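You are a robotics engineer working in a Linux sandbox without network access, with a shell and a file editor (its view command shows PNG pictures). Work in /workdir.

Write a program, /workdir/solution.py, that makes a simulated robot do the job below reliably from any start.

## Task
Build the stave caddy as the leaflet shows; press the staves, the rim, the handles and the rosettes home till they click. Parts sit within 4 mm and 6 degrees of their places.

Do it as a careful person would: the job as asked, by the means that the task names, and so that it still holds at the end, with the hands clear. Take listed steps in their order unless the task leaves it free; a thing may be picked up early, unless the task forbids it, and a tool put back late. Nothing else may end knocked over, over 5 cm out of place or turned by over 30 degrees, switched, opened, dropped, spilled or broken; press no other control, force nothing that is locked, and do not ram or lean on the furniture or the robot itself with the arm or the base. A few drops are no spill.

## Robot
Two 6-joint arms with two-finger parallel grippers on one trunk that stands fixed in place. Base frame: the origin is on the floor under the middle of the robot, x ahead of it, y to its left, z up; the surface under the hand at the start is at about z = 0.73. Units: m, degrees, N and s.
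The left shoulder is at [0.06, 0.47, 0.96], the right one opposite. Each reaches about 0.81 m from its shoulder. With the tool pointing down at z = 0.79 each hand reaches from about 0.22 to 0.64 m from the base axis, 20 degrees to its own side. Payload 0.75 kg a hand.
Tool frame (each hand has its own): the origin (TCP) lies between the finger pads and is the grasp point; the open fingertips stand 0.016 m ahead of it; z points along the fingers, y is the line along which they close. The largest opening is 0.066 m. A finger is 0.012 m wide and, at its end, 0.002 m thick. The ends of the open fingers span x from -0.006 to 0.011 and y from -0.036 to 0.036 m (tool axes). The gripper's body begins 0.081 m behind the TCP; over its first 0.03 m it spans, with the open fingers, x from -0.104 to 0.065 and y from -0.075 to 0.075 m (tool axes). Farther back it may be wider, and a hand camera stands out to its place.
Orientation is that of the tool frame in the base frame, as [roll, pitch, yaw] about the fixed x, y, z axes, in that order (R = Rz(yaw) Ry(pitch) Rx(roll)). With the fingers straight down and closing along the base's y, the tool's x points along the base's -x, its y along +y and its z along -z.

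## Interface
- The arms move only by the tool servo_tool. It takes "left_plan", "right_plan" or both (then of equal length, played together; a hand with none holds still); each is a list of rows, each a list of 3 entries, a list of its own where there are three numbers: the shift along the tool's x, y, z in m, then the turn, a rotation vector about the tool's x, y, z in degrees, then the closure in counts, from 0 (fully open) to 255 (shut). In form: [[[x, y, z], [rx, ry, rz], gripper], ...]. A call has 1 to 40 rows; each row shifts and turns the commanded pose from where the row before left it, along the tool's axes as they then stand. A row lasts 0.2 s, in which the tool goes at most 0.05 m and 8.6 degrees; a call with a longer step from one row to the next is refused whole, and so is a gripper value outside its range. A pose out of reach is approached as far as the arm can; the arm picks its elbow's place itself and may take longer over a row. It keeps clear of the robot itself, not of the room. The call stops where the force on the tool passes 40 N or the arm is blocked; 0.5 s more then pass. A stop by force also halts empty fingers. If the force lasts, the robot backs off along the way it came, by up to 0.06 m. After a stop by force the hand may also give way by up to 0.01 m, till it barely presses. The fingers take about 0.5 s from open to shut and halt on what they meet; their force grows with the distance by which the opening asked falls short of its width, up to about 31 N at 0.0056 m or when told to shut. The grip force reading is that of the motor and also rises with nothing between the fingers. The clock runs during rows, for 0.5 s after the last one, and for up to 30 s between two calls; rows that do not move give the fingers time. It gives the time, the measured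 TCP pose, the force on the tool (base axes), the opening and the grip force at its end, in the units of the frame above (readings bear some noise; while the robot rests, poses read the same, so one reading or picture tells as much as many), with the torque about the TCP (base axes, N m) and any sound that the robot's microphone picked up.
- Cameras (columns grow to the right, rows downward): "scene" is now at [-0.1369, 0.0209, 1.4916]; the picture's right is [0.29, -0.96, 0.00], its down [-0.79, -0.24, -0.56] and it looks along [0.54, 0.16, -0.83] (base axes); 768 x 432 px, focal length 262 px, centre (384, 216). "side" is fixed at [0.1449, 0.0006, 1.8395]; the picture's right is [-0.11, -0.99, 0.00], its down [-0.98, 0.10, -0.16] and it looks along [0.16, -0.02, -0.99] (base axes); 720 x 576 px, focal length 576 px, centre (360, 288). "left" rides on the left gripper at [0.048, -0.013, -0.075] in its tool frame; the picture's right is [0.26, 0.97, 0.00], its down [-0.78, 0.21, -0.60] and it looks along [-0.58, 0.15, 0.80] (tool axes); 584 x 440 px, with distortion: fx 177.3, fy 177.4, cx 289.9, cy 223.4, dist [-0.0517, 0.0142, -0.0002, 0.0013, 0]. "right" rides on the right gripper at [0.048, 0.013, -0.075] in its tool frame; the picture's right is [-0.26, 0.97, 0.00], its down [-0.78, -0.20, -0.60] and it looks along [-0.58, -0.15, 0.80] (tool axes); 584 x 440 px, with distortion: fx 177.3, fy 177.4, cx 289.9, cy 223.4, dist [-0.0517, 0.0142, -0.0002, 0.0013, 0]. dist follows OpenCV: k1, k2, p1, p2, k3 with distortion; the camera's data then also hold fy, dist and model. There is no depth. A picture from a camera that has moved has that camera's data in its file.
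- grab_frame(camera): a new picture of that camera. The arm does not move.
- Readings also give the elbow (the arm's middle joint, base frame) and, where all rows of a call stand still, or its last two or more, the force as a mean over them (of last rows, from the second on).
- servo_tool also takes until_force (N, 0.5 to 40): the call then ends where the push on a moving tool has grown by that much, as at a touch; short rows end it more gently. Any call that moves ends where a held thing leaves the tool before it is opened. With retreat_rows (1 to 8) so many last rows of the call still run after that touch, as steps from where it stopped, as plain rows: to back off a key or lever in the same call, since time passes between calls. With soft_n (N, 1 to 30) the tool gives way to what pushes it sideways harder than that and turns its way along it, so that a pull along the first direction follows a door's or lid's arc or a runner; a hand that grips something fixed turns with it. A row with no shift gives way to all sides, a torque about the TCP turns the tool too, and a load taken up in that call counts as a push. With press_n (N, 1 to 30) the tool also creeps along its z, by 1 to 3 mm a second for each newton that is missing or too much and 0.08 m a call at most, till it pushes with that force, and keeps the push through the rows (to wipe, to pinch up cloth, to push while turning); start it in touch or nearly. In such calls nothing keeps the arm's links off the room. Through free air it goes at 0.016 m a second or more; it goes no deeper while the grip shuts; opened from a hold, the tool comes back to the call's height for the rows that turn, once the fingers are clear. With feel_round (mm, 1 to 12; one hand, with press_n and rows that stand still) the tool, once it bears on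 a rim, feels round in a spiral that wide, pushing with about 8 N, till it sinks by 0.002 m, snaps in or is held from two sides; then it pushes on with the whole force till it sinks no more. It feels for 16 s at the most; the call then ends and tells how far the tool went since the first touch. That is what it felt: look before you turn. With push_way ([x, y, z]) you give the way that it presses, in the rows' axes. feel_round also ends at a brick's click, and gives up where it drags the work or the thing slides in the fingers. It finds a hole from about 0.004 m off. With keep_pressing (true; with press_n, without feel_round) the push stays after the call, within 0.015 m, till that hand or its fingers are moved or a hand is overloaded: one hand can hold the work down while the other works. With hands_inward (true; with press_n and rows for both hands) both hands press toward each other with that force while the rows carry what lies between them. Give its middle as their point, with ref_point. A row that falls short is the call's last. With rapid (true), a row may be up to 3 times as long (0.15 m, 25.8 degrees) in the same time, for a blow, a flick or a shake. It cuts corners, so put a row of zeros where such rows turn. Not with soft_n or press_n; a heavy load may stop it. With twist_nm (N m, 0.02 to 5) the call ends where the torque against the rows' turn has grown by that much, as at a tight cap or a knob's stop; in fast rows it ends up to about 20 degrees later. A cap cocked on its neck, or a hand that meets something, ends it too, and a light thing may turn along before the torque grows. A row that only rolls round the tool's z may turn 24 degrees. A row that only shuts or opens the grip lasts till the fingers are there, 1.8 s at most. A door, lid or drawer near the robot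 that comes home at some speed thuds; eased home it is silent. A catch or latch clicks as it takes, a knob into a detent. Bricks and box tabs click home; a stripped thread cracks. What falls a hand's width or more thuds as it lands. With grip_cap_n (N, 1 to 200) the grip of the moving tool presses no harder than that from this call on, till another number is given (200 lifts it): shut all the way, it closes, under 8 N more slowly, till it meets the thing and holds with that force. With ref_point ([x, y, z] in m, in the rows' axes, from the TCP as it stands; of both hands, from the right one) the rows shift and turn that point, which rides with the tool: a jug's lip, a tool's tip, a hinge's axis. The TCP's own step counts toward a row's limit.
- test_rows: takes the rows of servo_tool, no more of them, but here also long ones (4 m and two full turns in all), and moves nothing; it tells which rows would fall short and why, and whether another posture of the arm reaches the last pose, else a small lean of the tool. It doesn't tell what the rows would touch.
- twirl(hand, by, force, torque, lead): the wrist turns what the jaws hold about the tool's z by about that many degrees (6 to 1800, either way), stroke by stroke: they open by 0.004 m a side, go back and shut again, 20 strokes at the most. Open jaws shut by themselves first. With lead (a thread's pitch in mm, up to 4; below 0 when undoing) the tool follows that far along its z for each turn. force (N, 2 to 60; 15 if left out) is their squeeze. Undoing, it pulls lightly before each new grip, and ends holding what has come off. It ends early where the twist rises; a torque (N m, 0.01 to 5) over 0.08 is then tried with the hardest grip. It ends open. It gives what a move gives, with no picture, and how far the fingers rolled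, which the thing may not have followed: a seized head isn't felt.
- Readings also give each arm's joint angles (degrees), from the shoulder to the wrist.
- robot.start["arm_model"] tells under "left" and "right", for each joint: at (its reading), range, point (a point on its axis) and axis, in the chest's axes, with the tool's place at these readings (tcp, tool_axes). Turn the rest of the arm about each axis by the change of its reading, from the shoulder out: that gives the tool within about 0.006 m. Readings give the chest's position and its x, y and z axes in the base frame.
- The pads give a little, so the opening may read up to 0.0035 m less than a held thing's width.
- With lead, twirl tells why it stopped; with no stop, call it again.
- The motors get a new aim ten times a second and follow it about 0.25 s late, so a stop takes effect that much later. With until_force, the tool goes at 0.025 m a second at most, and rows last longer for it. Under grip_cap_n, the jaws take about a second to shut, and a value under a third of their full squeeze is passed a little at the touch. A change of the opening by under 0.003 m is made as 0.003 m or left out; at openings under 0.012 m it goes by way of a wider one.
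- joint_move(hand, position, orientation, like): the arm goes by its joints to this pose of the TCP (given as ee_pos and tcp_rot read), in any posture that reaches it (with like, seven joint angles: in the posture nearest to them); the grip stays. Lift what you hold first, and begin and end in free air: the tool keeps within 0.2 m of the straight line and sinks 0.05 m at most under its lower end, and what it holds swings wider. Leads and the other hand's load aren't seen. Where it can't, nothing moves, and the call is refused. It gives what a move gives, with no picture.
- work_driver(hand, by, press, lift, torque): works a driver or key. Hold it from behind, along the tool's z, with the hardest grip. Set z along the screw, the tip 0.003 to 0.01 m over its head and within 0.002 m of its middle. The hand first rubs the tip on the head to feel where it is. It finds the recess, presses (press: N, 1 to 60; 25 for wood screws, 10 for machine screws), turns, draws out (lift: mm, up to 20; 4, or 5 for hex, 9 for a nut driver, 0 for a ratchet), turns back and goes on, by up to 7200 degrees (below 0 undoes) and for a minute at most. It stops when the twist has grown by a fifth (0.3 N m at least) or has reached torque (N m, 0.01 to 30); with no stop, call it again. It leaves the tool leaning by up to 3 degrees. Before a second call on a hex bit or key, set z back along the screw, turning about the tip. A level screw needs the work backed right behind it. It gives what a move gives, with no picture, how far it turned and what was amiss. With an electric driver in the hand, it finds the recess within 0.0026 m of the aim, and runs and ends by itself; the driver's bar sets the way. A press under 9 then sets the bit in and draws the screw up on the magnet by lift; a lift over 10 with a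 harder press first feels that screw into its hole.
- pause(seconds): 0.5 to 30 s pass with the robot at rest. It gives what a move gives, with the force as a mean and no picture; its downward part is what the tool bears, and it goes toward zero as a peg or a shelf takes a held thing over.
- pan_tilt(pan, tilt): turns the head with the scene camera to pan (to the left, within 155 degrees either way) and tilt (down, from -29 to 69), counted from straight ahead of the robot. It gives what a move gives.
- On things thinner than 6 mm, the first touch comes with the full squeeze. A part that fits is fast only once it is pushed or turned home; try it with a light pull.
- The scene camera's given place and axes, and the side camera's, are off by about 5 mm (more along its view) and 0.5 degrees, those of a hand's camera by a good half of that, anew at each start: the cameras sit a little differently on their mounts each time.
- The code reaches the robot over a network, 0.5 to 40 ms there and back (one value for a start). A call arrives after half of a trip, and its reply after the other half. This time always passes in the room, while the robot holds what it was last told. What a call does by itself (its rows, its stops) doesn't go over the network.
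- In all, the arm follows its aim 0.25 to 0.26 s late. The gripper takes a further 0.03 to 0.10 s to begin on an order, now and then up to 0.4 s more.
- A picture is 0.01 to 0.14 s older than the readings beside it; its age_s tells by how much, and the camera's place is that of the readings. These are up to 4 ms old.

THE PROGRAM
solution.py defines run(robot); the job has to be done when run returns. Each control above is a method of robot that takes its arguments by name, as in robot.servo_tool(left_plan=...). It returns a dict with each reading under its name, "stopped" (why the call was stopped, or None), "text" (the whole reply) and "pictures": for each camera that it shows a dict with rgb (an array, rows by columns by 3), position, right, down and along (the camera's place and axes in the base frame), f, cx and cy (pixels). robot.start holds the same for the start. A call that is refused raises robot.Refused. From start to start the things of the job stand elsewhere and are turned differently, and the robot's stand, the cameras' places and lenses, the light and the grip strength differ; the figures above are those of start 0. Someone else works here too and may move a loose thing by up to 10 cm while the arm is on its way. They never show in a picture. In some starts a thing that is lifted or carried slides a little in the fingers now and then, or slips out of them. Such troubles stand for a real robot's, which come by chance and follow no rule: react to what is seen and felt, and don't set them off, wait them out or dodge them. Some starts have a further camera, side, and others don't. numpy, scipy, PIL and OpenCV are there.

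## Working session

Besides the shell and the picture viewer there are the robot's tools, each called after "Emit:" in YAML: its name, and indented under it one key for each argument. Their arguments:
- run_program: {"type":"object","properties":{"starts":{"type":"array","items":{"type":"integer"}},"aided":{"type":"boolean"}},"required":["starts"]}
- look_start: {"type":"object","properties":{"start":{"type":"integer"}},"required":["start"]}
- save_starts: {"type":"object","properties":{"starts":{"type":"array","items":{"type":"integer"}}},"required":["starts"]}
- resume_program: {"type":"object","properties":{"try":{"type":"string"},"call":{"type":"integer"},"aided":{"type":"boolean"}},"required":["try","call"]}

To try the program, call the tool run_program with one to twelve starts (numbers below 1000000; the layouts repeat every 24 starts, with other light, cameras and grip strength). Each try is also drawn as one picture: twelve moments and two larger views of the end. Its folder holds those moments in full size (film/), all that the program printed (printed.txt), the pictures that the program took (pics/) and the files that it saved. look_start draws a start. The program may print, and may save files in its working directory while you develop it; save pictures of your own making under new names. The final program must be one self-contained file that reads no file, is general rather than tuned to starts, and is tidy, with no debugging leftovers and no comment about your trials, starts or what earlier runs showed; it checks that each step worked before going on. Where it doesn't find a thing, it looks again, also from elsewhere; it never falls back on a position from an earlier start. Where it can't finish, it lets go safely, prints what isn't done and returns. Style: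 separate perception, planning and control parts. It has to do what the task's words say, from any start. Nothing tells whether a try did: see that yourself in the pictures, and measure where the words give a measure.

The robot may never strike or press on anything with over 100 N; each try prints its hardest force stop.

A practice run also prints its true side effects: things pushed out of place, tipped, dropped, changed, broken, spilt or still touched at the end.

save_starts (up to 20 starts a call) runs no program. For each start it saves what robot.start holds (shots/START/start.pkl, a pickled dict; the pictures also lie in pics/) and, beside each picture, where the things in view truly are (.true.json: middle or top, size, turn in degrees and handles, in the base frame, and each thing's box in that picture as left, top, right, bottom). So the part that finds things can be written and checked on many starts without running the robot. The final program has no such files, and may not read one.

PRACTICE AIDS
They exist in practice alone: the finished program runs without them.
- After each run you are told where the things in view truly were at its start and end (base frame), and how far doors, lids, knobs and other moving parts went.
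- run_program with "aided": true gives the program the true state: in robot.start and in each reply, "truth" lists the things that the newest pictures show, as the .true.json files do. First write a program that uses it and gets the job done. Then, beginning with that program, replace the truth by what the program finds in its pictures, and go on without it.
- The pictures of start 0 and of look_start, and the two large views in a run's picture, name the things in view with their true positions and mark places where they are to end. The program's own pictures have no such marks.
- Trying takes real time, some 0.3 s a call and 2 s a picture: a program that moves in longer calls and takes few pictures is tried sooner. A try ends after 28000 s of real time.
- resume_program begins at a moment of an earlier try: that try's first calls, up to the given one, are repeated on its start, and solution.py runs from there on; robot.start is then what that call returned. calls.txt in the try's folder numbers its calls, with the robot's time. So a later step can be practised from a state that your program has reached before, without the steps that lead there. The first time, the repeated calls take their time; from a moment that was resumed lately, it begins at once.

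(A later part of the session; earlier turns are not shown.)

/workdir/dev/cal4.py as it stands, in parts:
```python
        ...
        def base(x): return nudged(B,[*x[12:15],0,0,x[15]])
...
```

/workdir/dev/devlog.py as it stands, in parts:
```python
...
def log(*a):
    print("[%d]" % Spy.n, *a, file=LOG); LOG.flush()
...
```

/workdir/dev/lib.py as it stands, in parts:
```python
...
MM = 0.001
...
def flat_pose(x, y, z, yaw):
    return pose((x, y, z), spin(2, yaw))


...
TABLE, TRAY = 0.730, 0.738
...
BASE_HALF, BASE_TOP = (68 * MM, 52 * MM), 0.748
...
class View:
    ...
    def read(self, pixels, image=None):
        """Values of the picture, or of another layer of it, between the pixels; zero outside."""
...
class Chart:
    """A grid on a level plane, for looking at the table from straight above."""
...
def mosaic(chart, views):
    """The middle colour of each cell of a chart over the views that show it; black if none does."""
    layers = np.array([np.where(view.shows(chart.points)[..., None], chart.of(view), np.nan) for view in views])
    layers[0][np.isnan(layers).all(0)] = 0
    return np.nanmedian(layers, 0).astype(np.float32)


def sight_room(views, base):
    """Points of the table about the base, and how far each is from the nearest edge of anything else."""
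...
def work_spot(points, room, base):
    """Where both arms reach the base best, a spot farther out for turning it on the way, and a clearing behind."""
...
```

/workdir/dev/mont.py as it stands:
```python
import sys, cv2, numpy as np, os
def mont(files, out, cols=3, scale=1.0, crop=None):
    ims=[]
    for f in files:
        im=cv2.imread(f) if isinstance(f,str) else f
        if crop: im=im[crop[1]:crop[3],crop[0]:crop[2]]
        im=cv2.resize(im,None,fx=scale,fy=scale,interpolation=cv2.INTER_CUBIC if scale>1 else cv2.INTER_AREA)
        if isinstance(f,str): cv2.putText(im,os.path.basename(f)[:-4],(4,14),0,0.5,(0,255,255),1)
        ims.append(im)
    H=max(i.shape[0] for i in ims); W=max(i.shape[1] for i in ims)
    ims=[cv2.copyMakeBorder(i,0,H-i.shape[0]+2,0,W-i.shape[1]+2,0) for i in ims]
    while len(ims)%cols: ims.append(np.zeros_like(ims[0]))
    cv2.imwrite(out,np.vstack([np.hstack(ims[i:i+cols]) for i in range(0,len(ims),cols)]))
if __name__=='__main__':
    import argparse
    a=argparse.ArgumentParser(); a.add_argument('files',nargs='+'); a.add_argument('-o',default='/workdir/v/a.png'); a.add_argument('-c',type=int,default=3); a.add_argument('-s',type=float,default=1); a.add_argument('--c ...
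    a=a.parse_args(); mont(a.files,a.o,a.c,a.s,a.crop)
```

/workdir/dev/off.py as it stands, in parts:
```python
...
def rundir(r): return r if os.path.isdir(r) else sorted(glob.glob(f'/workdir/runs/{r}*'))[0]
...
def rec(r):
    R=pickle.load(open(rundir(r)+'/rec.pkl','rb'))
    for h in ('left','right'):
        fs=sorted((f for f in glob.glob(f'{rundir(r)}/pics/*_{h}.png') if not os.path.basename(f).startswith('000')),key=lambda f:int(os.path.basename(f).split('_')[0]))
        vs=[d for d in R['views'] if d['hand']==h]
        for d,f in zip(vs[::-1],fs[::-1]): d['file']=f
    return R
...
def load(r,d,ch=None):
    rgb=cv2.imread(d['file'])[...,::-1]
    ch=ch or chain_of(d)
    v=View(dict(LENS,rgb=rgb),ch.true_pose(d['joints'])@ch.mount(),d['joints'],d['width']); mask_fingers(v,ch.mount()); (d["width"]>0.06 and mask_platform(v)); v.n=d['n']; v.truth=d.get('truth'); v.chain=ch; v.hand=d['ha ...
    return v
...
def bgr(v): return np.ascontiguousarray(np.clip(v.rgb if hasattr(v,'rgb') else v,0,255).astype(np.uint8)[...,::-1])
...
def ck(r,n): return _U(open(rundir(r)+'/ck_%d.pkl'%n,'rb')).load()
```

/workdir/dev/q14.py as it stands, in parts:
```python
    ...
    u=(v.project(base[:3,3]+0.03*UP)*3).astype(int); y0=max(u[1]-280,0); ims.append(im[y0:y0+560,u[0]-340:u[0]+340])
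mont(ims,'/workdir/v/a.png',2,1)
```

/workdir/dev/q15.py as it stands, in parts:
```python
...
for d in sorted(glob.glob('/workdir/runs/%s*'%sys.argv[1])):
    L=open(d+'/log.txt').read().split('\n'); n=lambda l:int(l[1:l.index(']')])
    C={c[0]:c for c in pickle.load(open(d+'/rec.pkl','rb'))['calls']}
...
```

```bash
cd /workdir/dev; cat > q18.py <<'E'
from off import *
import sys
ims=[]
for r in sys.argv[1:]:
    R=rec(r); L=open(rundir(r)+'/log.txt').read().split('\n'); n0=int([l for l in L if '] spot' in l][0].split(']')[0][1:])
    j=ck(r,min(int(f.split('_')[-1][:-4]) for f in glob.glob(rundir(r)+'/ck_*')))
    ds=[d for d in R['views'] if d['n']<n0][:-2]
    views=[load(r,d,getattr(j,d['hand']).chain) for d in ds]
    l=[l for l in L if '] base [' in l][0].split('base [')[1].replace(']','').split(); base=flat_pose(float(l[0]),float(l[1]),BASE_TOP,float(l[2]))
    pts,room=sight_room(views,base); ch=Chart((0.42, base[1, 3]), 0.27, TABLE, 2 * MM)
    im=bgr(mosaic(ch,views)); im[room==0]=(0,0,255); im[(room>0.04)&(room<0.043)]=(0,255,0)
    s,f,c=work_spot(pts,room,base); print(r,s[:2,3],f[:2,3],c)
    ims.append(cv2.resize(np.ascontiguousarray(im.transpose(1,0,2)[::-1,::-1]),None,fx=1.7,fy=1.7))
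mont(ims,'/workdir/v/a.png',3,1)
E
./py q18.py 071_start76 046_start28 064_start57 071_start71 071_start66 071_start69
```

```text
071_start76 [0.45 0.05] [0.54 0.05] [0.62 0.05 0.73]
046_start28 [ 0.35 -0.01] [0.44 0.  ] [ 0.52 -0.01  0.73]
064_start57 [ 0.41 -0.02] [ 0.5  -0.02] [ 0.58 -0.02  0.73]
071_start71 [ 0.34 -0.05] [ 0.46 -0.01] [ 0.51 -0.05  0.73]
071_start66 [0.36 0.01] [0.45 0.02] [0.53 0.01 0.73]
071_start69 [ 0.36 -0.02] [ 0.45 -0.02] [ 0.53 -0.02  0.73]
```

View /workdir/v/a.png

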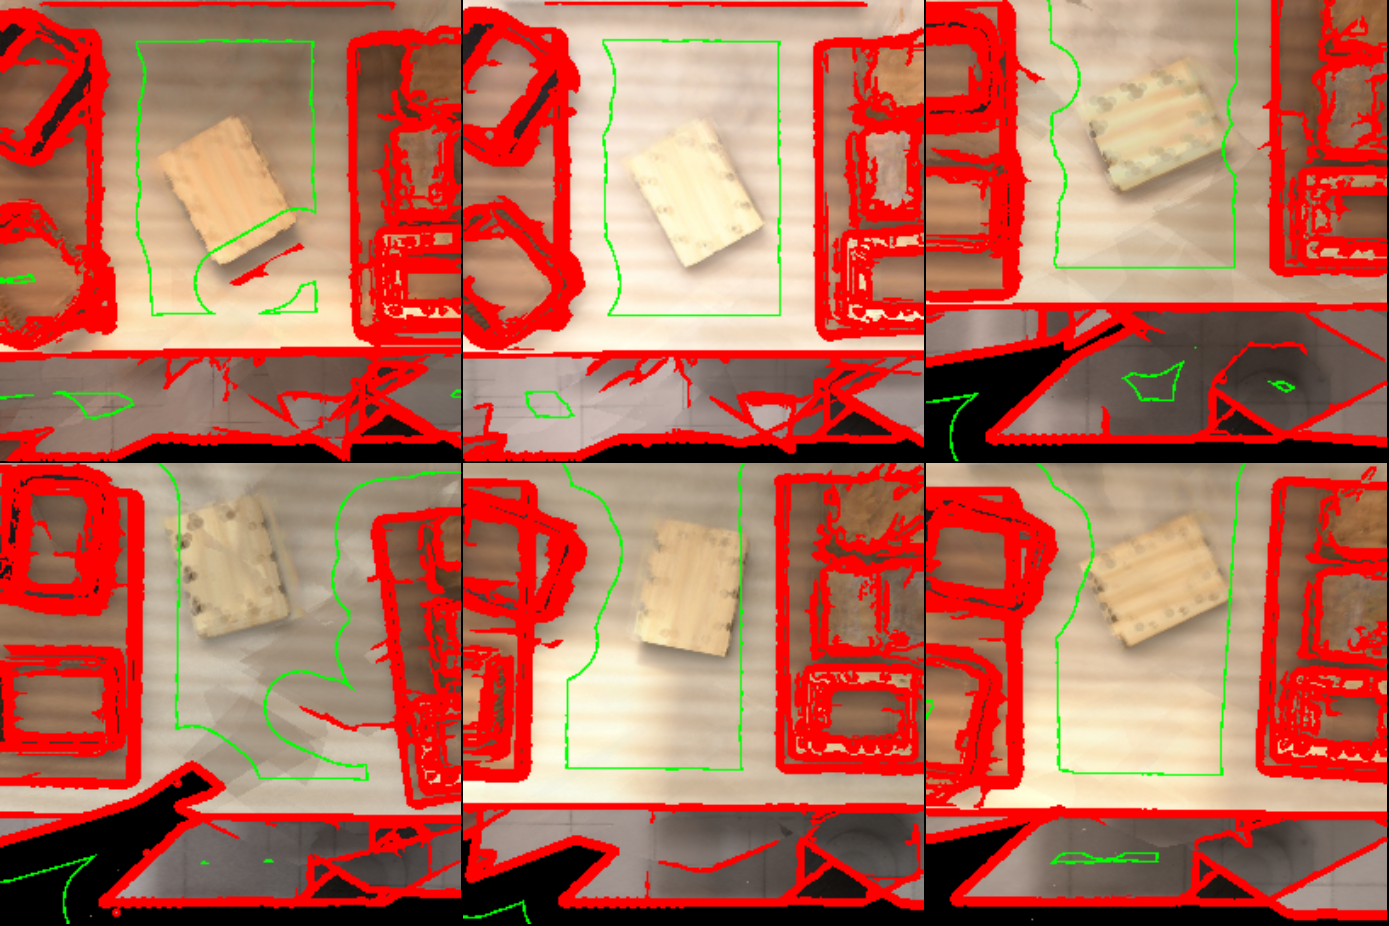

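```bash
cd /workdir/dev; wc -l src/*.py; cat build.sh; cat src/80_steps.py
```

```text
   121 src/00_head.py
    61 src/05_kit.py
    80 src/10_robot.py
   198 src/20_view.py
   105 src/30_holes.py
    39 src/35_calib.py
   196 src/40_edges.py
    23 src/41_table.py
    83 src/42_staves.py
    50 src/43_pad.py
   162 src/44_bands.py
    51 src/46_rim.py
   146 src/47_handle.py
    36 src/48_caddy.py
    87 src/49_fallen.py
   236 src/50_control.py
   291 src/60_plan.py
   325 src/70_job.py
   538 src/80_steps.py
   192 src/82_top.py
    16 src/90_run.py
  3036 total
#!/bin/bash
# usage: build.sh [extra files...]  -> dev/lib.py (library) and solution.py (library + extras)
cd /workdir/dev
cat src/*.py > lib.py
cat lib.py "$@" > ../solution.py


# ======================================================================================
# The job: its steps
# ======================================================================================

TCP = np.zeros(3)
TRIES = 10
BAND_PLAY = 0.7 * MM
TRIAL_SHIFTS = [(-0.4, 0), (-0.4, 0), (-1.9, 0), (1.1, 0), (-0.4, 1.5), (-0.4, -1.5)]


class Job(Scout):
    @property
    def clicks(self):
        return self.left.clicks + self.right.clicks

    @property
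    def clicked(self):
        """Whether a click has been heard since the present part was taken."""
        return self.clicks > self.earlier_clicks

    def persist(self, arm, take, put, sits):
        """Takes a part and puts it in its place, again and again until it sits there."""
        self.misses, self.earlier_clicks = 0, self.clicks
        for self.tries in range(TRIES):
            try:
                if not arm.holds:
                    take(arm)
                    self.earlier_clicks = self.clicks
                put(arm)
            except Trouble as trouble:
                note("TROUBLE", trouble)
                self.back_off(arm)
            if not arm.holds and sits(arm):
                return
        raise Trouble("it does not come to sit right")

    def back_off(self, arm):
        """Takes the hand straight up, with empty fingers a little apart."""
        arm.relax()
        if not arm.holds:
            arm.grip(min(arm.width + 8 * MM, OPEN))
        arm.rise(max(self.crossing(arm) - arm.target[2, 3], 0), stride=0.02)

    def push_home(self, arm, tool, point, depth, opening):
        """Pushes the load into its holes, from a pose at their mouths, and lets go once it has sunk by depth.

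        It is not pressed where the hand has landed wide; after each miss it is aimed a little differently.
        """
        mouth = apply(tool, point)
        ahead, aside = TRIAL_SHIFTS[self.misses % len(TRIAL_SHIFTS)]
        aim = shifted(tool, spin(2, bearing(mouth - arm.chain.shoulder)) @ (ahead, aside, 0) * MM)
        for _ in range(4):
            arm.settle(shifted(aim, 4.5 * MM * UP), point, within=MM, tries=3)
            before = arm.at(point) - apply(aim, point)
            arm.move(shifted(aim, -3 * MM * UP), stride=0.003, free=False)
            miss = arm.at(point) - apply(aim, point)
            note("land", before / MM, miss / MM)
            if miss[2] < -0.7 * MM or np.linalg.norm(miss[:2]) < 1.4 * MM:
                break
            arm.move(shifted(aim, 8 * MM * UP), stride=0.004, free=False)
        for followed, deeper in ((1.5 * MM, 1.2 * depth), (0.8 * depth, 2.2 * depth)):
            if not self.clicked and arm.at(point)[2] < mouth[2] - followed:
                arm.move(shifted(aim, -deeper * UP), stride=0.003, free=False)
        if not self.clicked:
            arm.press(aim, point, 16, mouth[2] - 0.018, mouth[2] - depth)
        note("try", ahead, aside, before / MM, miss / MM, (arm.at(point) - mouth) / MM, arm.force)
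        if not self.clicked and arm.at(point)[2] > mouth[2] - depth:
            self.misses += 1
            arm.move(shifted(aim, 0.012 * UP), stride=0.004, free=False)
            if not self.rimmed or self.spot_caddy(arm.past_load(arm.look())):
                raise Trouble("it has missed its hole")
            # The caddy has come along, so the pin is in its hole after all.
            note("STUCK")
            arm.move(shifted(aim, -2 * MM * UP), stride=0.003, free=False)
        arm.grip(opening)

    def tap_home(self, arm, point, place, blocks, give):
        """Sets the shut fingertips on a point, draws it over its place and presses; returns whether it bore them."""
        tool, tip = tapping_pose(arm.chain, point, blocks)
        arm.travel(shifted(tool, 6 * MM * UP), max(tool[2, 3] + 0.02, arm.target[2, 3]), 0)
        arm.settle(shifted(tool, 4 * MM * UP), tip, within=MM)
        arm.move(shifted(tool, -3 * MM * UP), stride=0.003, free=False)
        arm.bear(tool, tip, 5)
        if not self.clicked:
            arm.press(shifted(tool, place - point), tip, 31, point[2] - give)
        bore = arm.at(tip)[2] > point[2] - give
        arm.rise(0.025)
        return bore

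    # The base

    def centre_base(self):
        """Hauls the base to where both arms reach it well."""
        points, room = sight_room([view for _, view in self.table_views], self.places["base"])
        spot, far, self.clearing = work_spot(points, room, self.places["base"])
        note("spot", spot[:2, 3], far[:2, 3])
        arm = self.right
        for _ in range(8):
            self.seek_caddy(arm)
            base = self.places["base"]
            turn = wrap(yaw_of(spot) - yaw_of(base), 180)
            way, detour = (np.linalg.norm((end - base)[:2, 3]) for end in (spot, far))
            note("base", base[:2, 3], yaw_of(base))
            if way < 0.015 and abs(turn) < 18:
                break
            end, way = (far, detour) if abs(turn) > 20 + way / 0.0015 and way < detour else (spot, way)
            end = flat_pose(*end[:3, 3], yaw_of(base) + np.sign(turn) * min(abs(turn), 10 + way / 0.0015))
            other = self.left if arm is self.right else self.right
            if plan_haul(other.chain, base, end)[0] > plan_haul(arm.chain, base, end)[0] + 0.1:
                self.park(arm)
                arm = other
                continue
            try:
                self.haul(arm, base, end)
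            except Trouble as trouble:
                note("TROUBLE", trouble)
            arm.relax()
            arm.rise(0.04)
            arm.closure = 0
        self.park(self.left)

    def haul(self, arm, start, end):
        merit, grip, width = plan_haul(arm.chain, start, end)
        note("haul", arm.name, width, merit, tilt_of(grip))
        corner = lowest_corner(30)
        arm.travel(shifted(start @ grip, 6 * MM * UP), 0.85, width)
        arm.settle(shifted(start @ grip, 6 * MM * UP), corner, within=1.2 * MM)
        arm.move(shifted(start @ grip, -3 * MM * UP), stride=0.004, free=False)
        arm.bear(start @ grip, corner, 8)
        depth = arm.at(corner)[2]
        note("depth", (depth - BASE_TOP) / MM)
        if depth < BASE_TOP - 0.011:
            raise Trouble("the fingertips have missed the base")
        distance, angle = gap(start, end)
        count = int(max(distance / 0.018, angle / 8)) + 1
        for share in np.r_[np.arange(1, count + 1) / count, 1]:
            arm.bear(blend(start, end, share) @ grip, corner, 8)
            self.places["base"] = levelled(arm.tool @ inverse(grip), BASE_TOP)
            if arm.at(corner)[2] > depth + 3.5 * MM:
                raise Trouble("the fingertips have come out of the holes")

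    # The pad

    def lay_pad(self):
        self.seek_caddy(self.right)
        self.pad_drift = np.zeros(3)
        self.persist(self.right, self.take_pad, self.put_pad, self.pad_sits)

    def take_pad(self, arm):
        pad = self.seek_pad()
        blocks = self.tray_blocks() + [Block(self.places["rim"], BASE_HALF, self.places["rim"][2, 3])]
        easy, grip, pad, _ = best_transfer(arm.chain, pad_grips(), OPEN, (either_way(pad), blocks, 0.06),
                                           (either_way(self.places["base"]), [], 0.06))
        note("pad grip", pad[:3, 3] / MM, easy, 180 - tilt_of(grip), grip[:3, 3] / MM)
        if easy < 0:
            self.places["pad"] = roomier_place(arm.chain, pad, blocks)
            self.slide_pad(arm, pad, self.places["pad"], blocks)
            raise Trouble("the pad had no room for the hand")
        arm.travel(shifted(pad @ grip, 0.045 * UP), SAFE_HEIGHT, OPEN)
        pads = find_pads(arm.look(), pad[:2, 3], 0.08, pad[2, 3], ANY_LEVEL)
        if not pads or gap(turned_like(pads[0], pad), pad)[0] > 0.015:
            raise Trouble("the pad is no longer where it was")
        pad = turned_like(pads[0], pad)
        arm.move(shifted(pad @ grip, 0.018 * UP))
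        arm.settle(shifted(pad @ grip, 0.018 * UP))
        arm.move(pad @ grip, stride=0.008)
        held = inverse(pad) @ arm.tool
        arm.grip(0.052)
        note("pad width", arm.width, (held - grip)[:3, 3] / MM)
        if not arm.holds:
            raise Trouble("the pad is not in the fingers")
        arm.load, arm.load_bodies = inverse(shifted(grip, (held - grip)[:3, 3] * [1, 0, 1])), [PAD_BODY]
        arm.taken_at = pad @ grip
        arm.rise(0.02)

    def slide_pad(self, arm, pad, end, blocks):
        """Sets both fingertips on the pad and slides it to another pose."""
        grip, width, lean = plan_slide(arm.chain, pad, end, blocks)
        note("slide", (end - pad)[:3, 3] / MM, wrap(yaw_of(end) - yaw_of(pad)), lean, width, yaw_of(pad @ grip), clearance(pad @ grip, width, blocks))
        arm.travel(shifted(pad @ grip, 0.11 * UP), self.floor, width)
        arm.move(shifted(pad @ grip, 8 * MM * UP), stride=0.02)
        arm.move(shifted(pad @ grip, -2 * MM * UP), stride=0.003, free=False)
        for share in np.linspace(0, 1, 6):
            arm.bear(blend(pad, end, share) @ grip, lowest_corner(lean), 6)
        self.back_off(arm)

    def put_pad(self, arm):
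        self.seek_caddy(arm)
        base = shifted(self.places["base"], -self.pad_drift)
        tool = easiest(arm.chain, [place @ inverse(arm.load) for place in either_way(base)], arm.width)
        arm.travel(shifted(tool, 5 * MM * UP), BASE_TOP + 0.06)
        arm.settle(shifted(tool, 5 * MM * UP))
        arm.move(shifted(tool, -0.5 * MM * UP), stride=0.003, free=False)
        arm.grip(OPEN)
        arm.rise(0.03)

    def pad_sits(self, arm):
        """Whether the pad lies in the middle of the base; a small miss is allowed for in the next try."""
        pad, base = self.sight_laid_pad(arm), self.places["base"]
        if pad is None:
            return False
        self.places["pad"] = pad
        distance, angle = gap(pad, base)
        if distance < 5 * MM:
            self.pad_drift += 0.6 * (pad - base)[:3, 3]
        return max(distance / MM, angle) < 2 + 0.25 * self.tries

    def mind_pad(self, arm):
        """Slides the pad back to the middle of the base if it has been jogged."""
        for _ in range(4):
            pad, base = self.sight_laid_pad(arm), self.places["base"]
            if pad is None:
                continue
            distance, angle = gap(pad, base)
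            if distance < 3 * MM and angle < 4.5:
                return
            end = pose(blend(pad, base, 1.4)[:3, 3], blend(pad, base, 2 * (angle > 4))[:3, :3])
            with contextlib.suppress(Trouble):
                self.slide_pad(arm, pad, end, self.stave_blocks())
        if pad is None:
            raise Trouble("the pad is no longer on the base")

    # The staves

    def set_staves(self):
        for self.slot in np.flatnonzero(self.racked):
            self.hole = self.free_holes()[-1]
            self.persist(self.right, self.take_stave, self.put_stave, self.stave_sits)
            self.racked[self.slot] = False
            self.mind_pad(self.right)
            checkpoint(self, "stave")

    def free_holes(self):
        """The base's empty holes, beginning with the one nearest to the right shoulder."""
        distances = np.linalg.norm(apply(self.places["base"], STAVE_HOLES) - self.right.chain.shoulder, axis=1)
        return [hole for hole in distances.argsort() if not self.standing[hole]]

    def stave_top(self):
        return apply(self.places["base"], STAVE_HOLES[self.hole] + (STAVE_TOP - BASE_TOP) * UP)

    def take_stave(self, arm):
        """Takes the next stave from the rack, to which it may yet slip back, or from where it has fallen."""
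        if not self.racked[self.slot]:
            return self.gather_stave(arm)
        foot = apply(self.places["rack"], RACK_PLACES[self.slot])
        easy, (pick, _) = stave_grip(arm.chain, [(foot + STAVE_LENGTH * UP, 0.026, self.tray_blocks(without=self.slot), 0.11),
                                                 (self.stave_top(), 0.02, self.stave_blocks(), 0.11)])
        note("stave", self.slot, "hole", self.hole, easy, 180 - tilt_of(pick))
        arm.travel(shifted(pick, 0.035 * UP), self.floor, 0.04)
        view = arm.look()
        rack, backing, each = fit_rack(view, self.places["rack"], self.racked)
        seen = apply(rack, RACK_PLACES[self.slot])
        note("racked", (seen - foot) / MM, backing, each[self.slot])
        if backing < 0.35:
            self.seek_rack()
            raise Trouble("the stave rack is no longer where it was")
        self.places["rack"], self.racked[self.slot] = rack, False
        if self.tries and fit_rack(view, rack, self.racked)[2][self.slot] > 0.88:
            return self.gather_stave(arm)
        self.close_on(arm, pose(seen), shifted(pick, -foot), 0.026, 0.012, [STAVE_BODY])
        self.racked[self.slot] = True
        arm.rise(0.025)

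    def gather_stave(self, arm):
        """Takes a fallen stave by its top; one on the base, or one that is hard to get at, is laid down elsewhere instead."""
        stave = self.seek_stave()
        on_base = Block(self.places["base"], BASE_HALF, 1).distance(apply(stave, STAVE_AXIS)).min() < 0
        if not on_base:
            self.mind_pad(arm)
        self.hole = self.free_holes()[0]
        foot, blocks = self.stave_top() - STAVE_LENGTH * UP, self.low_blocks() + [surroundings(stave)]
        ends = [flat_pose(*foot, bearing(foot - arm.chain.shoulder) + turn) @ inverse(FROM_FOOT) for turn in range(-60, 61, 10)]
        easy, grip, stave, _ = best_transfer(arm.chain, end_grips(), 0.02, (either_way(stave), blocks, 0.1), (ends, self.stave_blocks(), 0.11))
        note("gather", on_base, easy, 180 - tilt_of(grip), self.hole)
        if on_base or easy < 0.1:
            self.move_stave(stave, blocks)
            raise Trouble("the stave had to be laid elsewhere")
        self.pick_stave(arm, stave, grip)

    def move_stave(self, stave, blocks):
        """Lays a stave on the right tray or, if the left hand gets at it better, in the clearing behind the base."""
        plans = []
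        for arm, spots, price in (self.right, self.spare_spots(), 0), (self.left, [self.clearing], 0.3):
            beds = [way for bed in stave_beds(self.right.chain, spots, self.low_blocks()) for way in either_way(bed)]
            easy, grip, _, bed = best_transfer(arm.chain, cross_grips(), 0.018, ([stave], blocks, 0.1), (beds, self.low_blocks(), 0.06))
            note("move stave", arm.name, easy, grip[:3, 3] / MM, 180 - tilt_of(grip), bed[:3, 3] / MM, yaw_of(bed))
            plans.append((min(easy, 0.5) - price, arm, grip, bed))
        merit, arm, grip, bed = max(plans, key=lambda plan: plan[0])
        if merit < -0.5:
            self.mistaken.append(stave)
            raise Trouble("the stave lies out of the hands' reach")
        if arm is self.left:
            self.park(self.right)
        try:
            self.pick_stave(arm, stave, grip)
            self.set_down(arm, bed @ FROM_FOOT @ inverse(arm.load))
            self.places["stave"] = bed
        finally:
            self.back_off(arm)
            self.park(self.left)

    def pick_stave(self, arm, stave, grip):
        """Takes a lying stave. If the fingers shut over it, it may lie against an edge, and is scraped towards the base."""
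        self.places["stave"] = stave
        arm.travel(shifted(stave @ grip, 0.025 * UP), self.floor, 0.04)
        seen, likeness = fit_lying_stave([self.past_upright(arm.look())], stave, [0], range(-8, 9, 2))
        note("lying again", apply(inverse(stave), seen[:3, 3]) / MM, gap(seen, stave)[1], likeness)
        if likeness < 0.1:
            self.mistaken.append(stave)
            raise Trouble("the stave is no longer where it was")
        self.reach_for(arm, seen, grip, 0.018, 0.012 * UP)
        arm.move(shifted(seen @ grip, -7 * MM * UP), stride=0.003, free=False)
        arm.load, arm.load_bodies = inverse(arm.tool) @ seen @ FROM_FOOT, [STAVE_BODY]
        arm.grip(0)
        note("picked", arm.width, (arm.tool - seen @ grip)[:3, 3] / MM, arm.force)
        if not arm.holds:
            tool = arm.tool
            inward = tool[:3, 1] * np.sign(tool[:3, 1] @ (self.places["base"] - tool)[:3, 3])
            for way in (-7, 5, 14):
                arm.bear(shifted(tool, way * MM * inward), FINGERTIP * UP, 4)
            raise Trouble("the stave is not in the fingers")
        if not 5.7 * MM < arm.width < 12 * MM:
            self.mistaken.append(stave)
            arm.grip(0.03)
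            raise Trouble("that was no stave")
        arm.rise(0.04)

    def put_stave(self, arm):
        """Sights the stave and the base together, then pushes it in; a hand that leans far sees the base only from over the hole."""
        rotation = holding_pose(arm.chain, self.stave_top(), arm.load, self.stave_blocks())[:3, :3]
        leaning = rotation[2, 2] > -0.67

        def upright(foot):
            return grip_at(foot, turn_onto(rotation @ arm.load[:3, 2], UP) @ rotation, arm.load[:3, 3])

        def sight(view, close):
            stave, backing = sight_held_stave([view, close], arm.tool, arm.tool @ arm.load)
            note("held", apply(inverse(arm.tool), stave[:3, 3]) / MM - arm.load[:3, 3] / MM, tilt_of(stave), backing)
            if backing < 0.35:
                raise Trouble("the stave is not to be seen in the fingers")
            arm.load = inverse(arm.tool) @ stave

        if leaning:
            view = self.seek_caddy(arm)
            arm.travel(upright(self.stave_top() + 0.016 * UP), self.crossing(arm))
            sight(view, arm.look())
            arm.move(upright(self.stave_top() + 0.016 * UP), upright(self.stave_top() - 0.072 * UP))
        else:
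            arm.travel(upright(apply(self.places["base"], (0, 0, 0.1))), self.crossing(arm))
            view = arm.look()
            self.confirm_caddy(arm, arm.past_load(view))
            arm.travel(upright(apply(self.places["base"], (0, 0, 0.028))), arm.target[2, 3])
        close = arm.look()
        sight(view, close)
        self.confirm_caddy(arm, arm.past_load(close))
        hole, foot = apply(self.places["base"], STAVE_HOLES[self.hole]), arm.load[:3, 3]
        arm.move(upright(hole + 0.028 * UP))
        arm.move(upright(hole + 0.004 * UP))
        self.push_home(arm, upright(hole), foot, 5.5 * MM, 0.02)
        arm.rise(0.035)

    def stave_sits(self, arm):
        """Whether a stave stands in the hole; one that has not clicked yet is pressed home."""
        firm = 0
        for _ in range(TRIES):
            if self.clicked or firm == 2:
                self.standing[self.hole] = True
                return True
            arm.closure = 0
            view = self.seek_caddy(arm)
            if self.marks[self.hole] > 0.85:
                return False
            _, top, backing = sight_loose_stave(view, self.stave_top() - (STAVE_LENGTH - MM) * UP)
            note("in hole?", (top - self.stave_top()) / MM, backing, self.marks[self.hole])
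            if backing < 0.45:
                return False
            firm += self.tap_home(arm, top, self.stave_top(), self.stave_blocks(), 6 * MM)
            note("tapped", self.clicked, firm)
        raise Trouble("a stave cannot be pressed home")

    # The bands

    def slip_on_bands(self):
        self.park(self.right)
        while self.layers < len(BANDS):
            self.colour = BANDS[self.layers]
            self.persist(self.left, self.take_band, self.put_band, self.band_sits)
            self.layers += 1
            checkpoint(self, "band")
        self.park(self.left)

    def band_places(self, depth):
        """The poses of a band whose underside is so far below the staves' tops."""
        return either_way(levelled(self.places["base"], STAVE_TOP - depth))

    def take_band(self, arm):
        ends = self.band_places(0.012), self.stave_blocks(), 0.05
        if self.caught is not None:
            return self.free_band(arm, *plan_hooking(arm.chain, self.caught, self.stave_blocks(), ends)[1:3])
        easy, grip, band, _ = plan_hooking(arm.chain, self.seek_band(self.colour), self.band_blocks(), ends)
        note("band grip", band[:3, 3] / MM, tilt_of(band), easy, 180 - tilt_of(grip), grip[:3, 3] / MM)
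        arm.travel(shifted(band @ grip, 0.07 * UP), SAFE_HEIGHT, 0.04)
        seen, backing = fit_band([arm.look().shrunk(2)], band)
        note("band again", (seen - band)[:3, 3] / MM, backing)
        if backing < 0.4:
            raise Trouble("the band is no longer where it was")
        self.hook(arm, seen, grip)
        self.lift_clear(arm)

    def free_band(self, arm, grip, band):
        """Lifts off a band that has caught on the staves' tops."""
        note("free", band[2, :2], grip[:3, 3] / MM, 180 - tilt_of(grip), ease(arm.chain, band @ grip, 0.022, self.stave_blocks()))
        arm.travel(shifted(band @ grip, 0.04 * band[:3, 2]), SAFE_HEIGHT, 0.022)
        self.hook(arm, band, grip)
        arm.rise(STAVE_TOP + 0.02 - apply(band, np.vstack(BAND_BODY))[:, 2].min(), stride=0.006)
        arm.taken_at = easiest(arm.chain, [place @ grip for place in either_way(self.places[self.colour])], 0.022)

    def hook(self, arm, band, grip):
        """A grip would squash a band. So the fingers leave its wall some play, and roll until it hangs in them."""
        self.reach_for(arm, shifted(band, 4 * MM * band[:3, 2]), grip, 0.022, 0.018 * band[:3, 2])
        arm.move(band @ grip, stride=0.003, free=False)
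        arm.taken_at, miss = band @ grip, apply(inverse(band @ grip), arm.at(TCP))
        note("band reached", miss / MM)
        grip = grip @ pose(miss * [1, 0, 1])
        self.leave_play(arm)
        droop = np.degrees(np.arctan((arm.width - BAND_WALL) / (16 * MM)))
        arm.move(band @ about_wall(droop + 5) @ grip, stride=0.003, free=False)
        arm.hooking, arm.load, arm.load_bodies = arm.closure, inverse(about_wall(droop) @ grip), BAND_BODY

    def leave_play(self, arm):
        """Shuts the fingers on a band's wall, which they do only roughly, until they leave it the right play."""
        width = BAND_WALL + BAND_PLAY
        for _ in range(8):
            arm.grip(width)
            note("band play", arm.width, width)
            excess = arm.width - BAND_WALL - BAND_PLAY
            if arm.holds:
                break
            if abs(excess) < 0.55 * MM:
                return
            width -= 0.3 * np.clip(excess, -MM, MM)
            arm.grip(0.014)
        arm.grip(0.022)
        raise Trouble("the fingers pinch the band")

    def reach_for(self, arm, part, grip, width, offset):
        """Comes to a part from this offset, with the fingers so far apart; returns the grip that it has got to."""
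        tool = arm.taken_at = part @ grip
        arm.closure = closure_for(width)
        arm.move(shifted(tool, offset), stride=0.02)
        arm.settle(shifted(tool, offset), within=1.2 * MM, tries=3)
        arm.move(tool, stride=0.008)
        miss = apply(inverse(tool), arm.at(TCP))
        note("reached", miss / MM)
        if np.linalg.norm(miss) > 7 * MM:
            raise Trouble("the fingers have met something")
        return grip @ pose(miss * [1, 0, 1])

    def close_on(self, arm, part, grip, width, depth, bodies):
        arm.load, arm.load_bodies = inverse(self.reach_for(arm, part, grip, width, depth * UP)), bodies
        arm.grip(0)
        note("closed", arm.width)
        if not arm.holds:
            raise Trouble("it is not in the fingers")

    def set_down(self, arm, tool):
        """Lets go of the load at this pose of the tool."""
        above = shifted(tool, (max(PLATFORM_EDGE + 0.1 - tool[0, 3], 0), 0, 0.04))
        arm.travel(above, self.crossing(arm))
        arm.move(shifted(tool, 0.02 * UP), shifted(tool, MM * UP), stride=0.008, free=False)
        arm.grip(min(arm.width + 0.016, OPEN))
        arm.rise(0.04)

    def put_back(self, arm):
        self.set_down(arm, arm.taken_at)

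    def lift_clear(self, arm):
        """Lifts the load off the tray and, where the robot's platform stands out over it, draws it forward."""
        arm.rise(0.03)
        nearest = apply(arm.tool @ arm.load, np.vstack(arm.load_bodies))[:, 0].min()
        if nearest < PLATFORM_EDGE + 0.015:
            arm.move(shifted(arm.target, (PLATFORM_EDGE + 0.02 - nearest, 0, 0)), stride=0.015)

    def hover(self, arm, places, blocks=()):
        """Holds the load at the easiest of these poses and takes a picture."""
        tool = easiest(arm.chain, [place @ inverse(arm.load) for place in places], arm.width, blocks, 0.02)
        arm.travel(tool, max(tool[2, 3], self.crossing(arm)))
        return arm.look()

    def confirm_caddy(self, arm, view):
        if not self.spot_caddy(view):
            self.seek_caddy(arm)
            raise Trouble("the base is no longer where it was")

    def put_band(self, arm):
        """Hooks the band's far corner over the staves, draws it back until the near one clears them, and lowers it."""
        views, tools, taken = [], [], arm.load
        near = np.sign(inverse(taken)[:3, 3]) * [1, 1, 0]

        def sight(view):
            views.append(view)
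            tools.append(arm.tool)
            arm.load, contrast = sight_held_band(views, tools, taken)
            if contrast < 0.52:
                self.set_down(arm, shifted(arm.taken_at, 0.022 * UP))
                raise Trouble("the band is not to be seen in the fingers")
            self.confirm_caddy(arm, arm.past_load(view))

        def held_at(drawn, up, tilt):
            band = turned_like(self.band_places(0)[0], arm.tool @ arm.load)
            turn = from_rotvec(tilt * np.cross(near, UP) * [1, 0.6, 0])
            return band @ pose((drawn * near + up * UP) * MM, turn) @ inverse(arm.load)

        sight(self.hover(arm, self.band_places(-0.035)))
        arm.move(held_at(-3, 18, 8))
        sight(arm.look())
        arm.settle(held_at(-3, 13, 8), arm.load[:3, 3], within=0.8 * MM)
        checkpoint(self, "low")
        for stage in [held_at(-3, 0, 8)], [held_at(-1, -1, 8)], [held_at(-1, -6, 4), held_at(-0.5, -13, 1)]:
            arm.move(*stage, stride=0.003, free=False)
            note("stage", apply(inverse(held_at(0, 0, 0) @ arm.load), apply(arm.tool, arm.load[:3, 3])) / MM * (near + UP))
            checkpoint(self, "low")
        arm.grip(0.03)
        arm.rise(0.05)

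    def band_sits(self, arm):
        """Whether the band lies level round the staves; one that has caught on them is noted."""
        arm.closure, views = 0, []
        for _ in range(2):
            views.append(self.past_staves(self.seek_caddy(arm)))
            band = sight_placed_band(views, self.places["base"], self.layers)
            sits = band is not None and tilt_of(band) < 4 and band[2, 3] < self.layer_height(0.5)
            self.caught = None if sits else band
            if sits:
                return True
        return False
```

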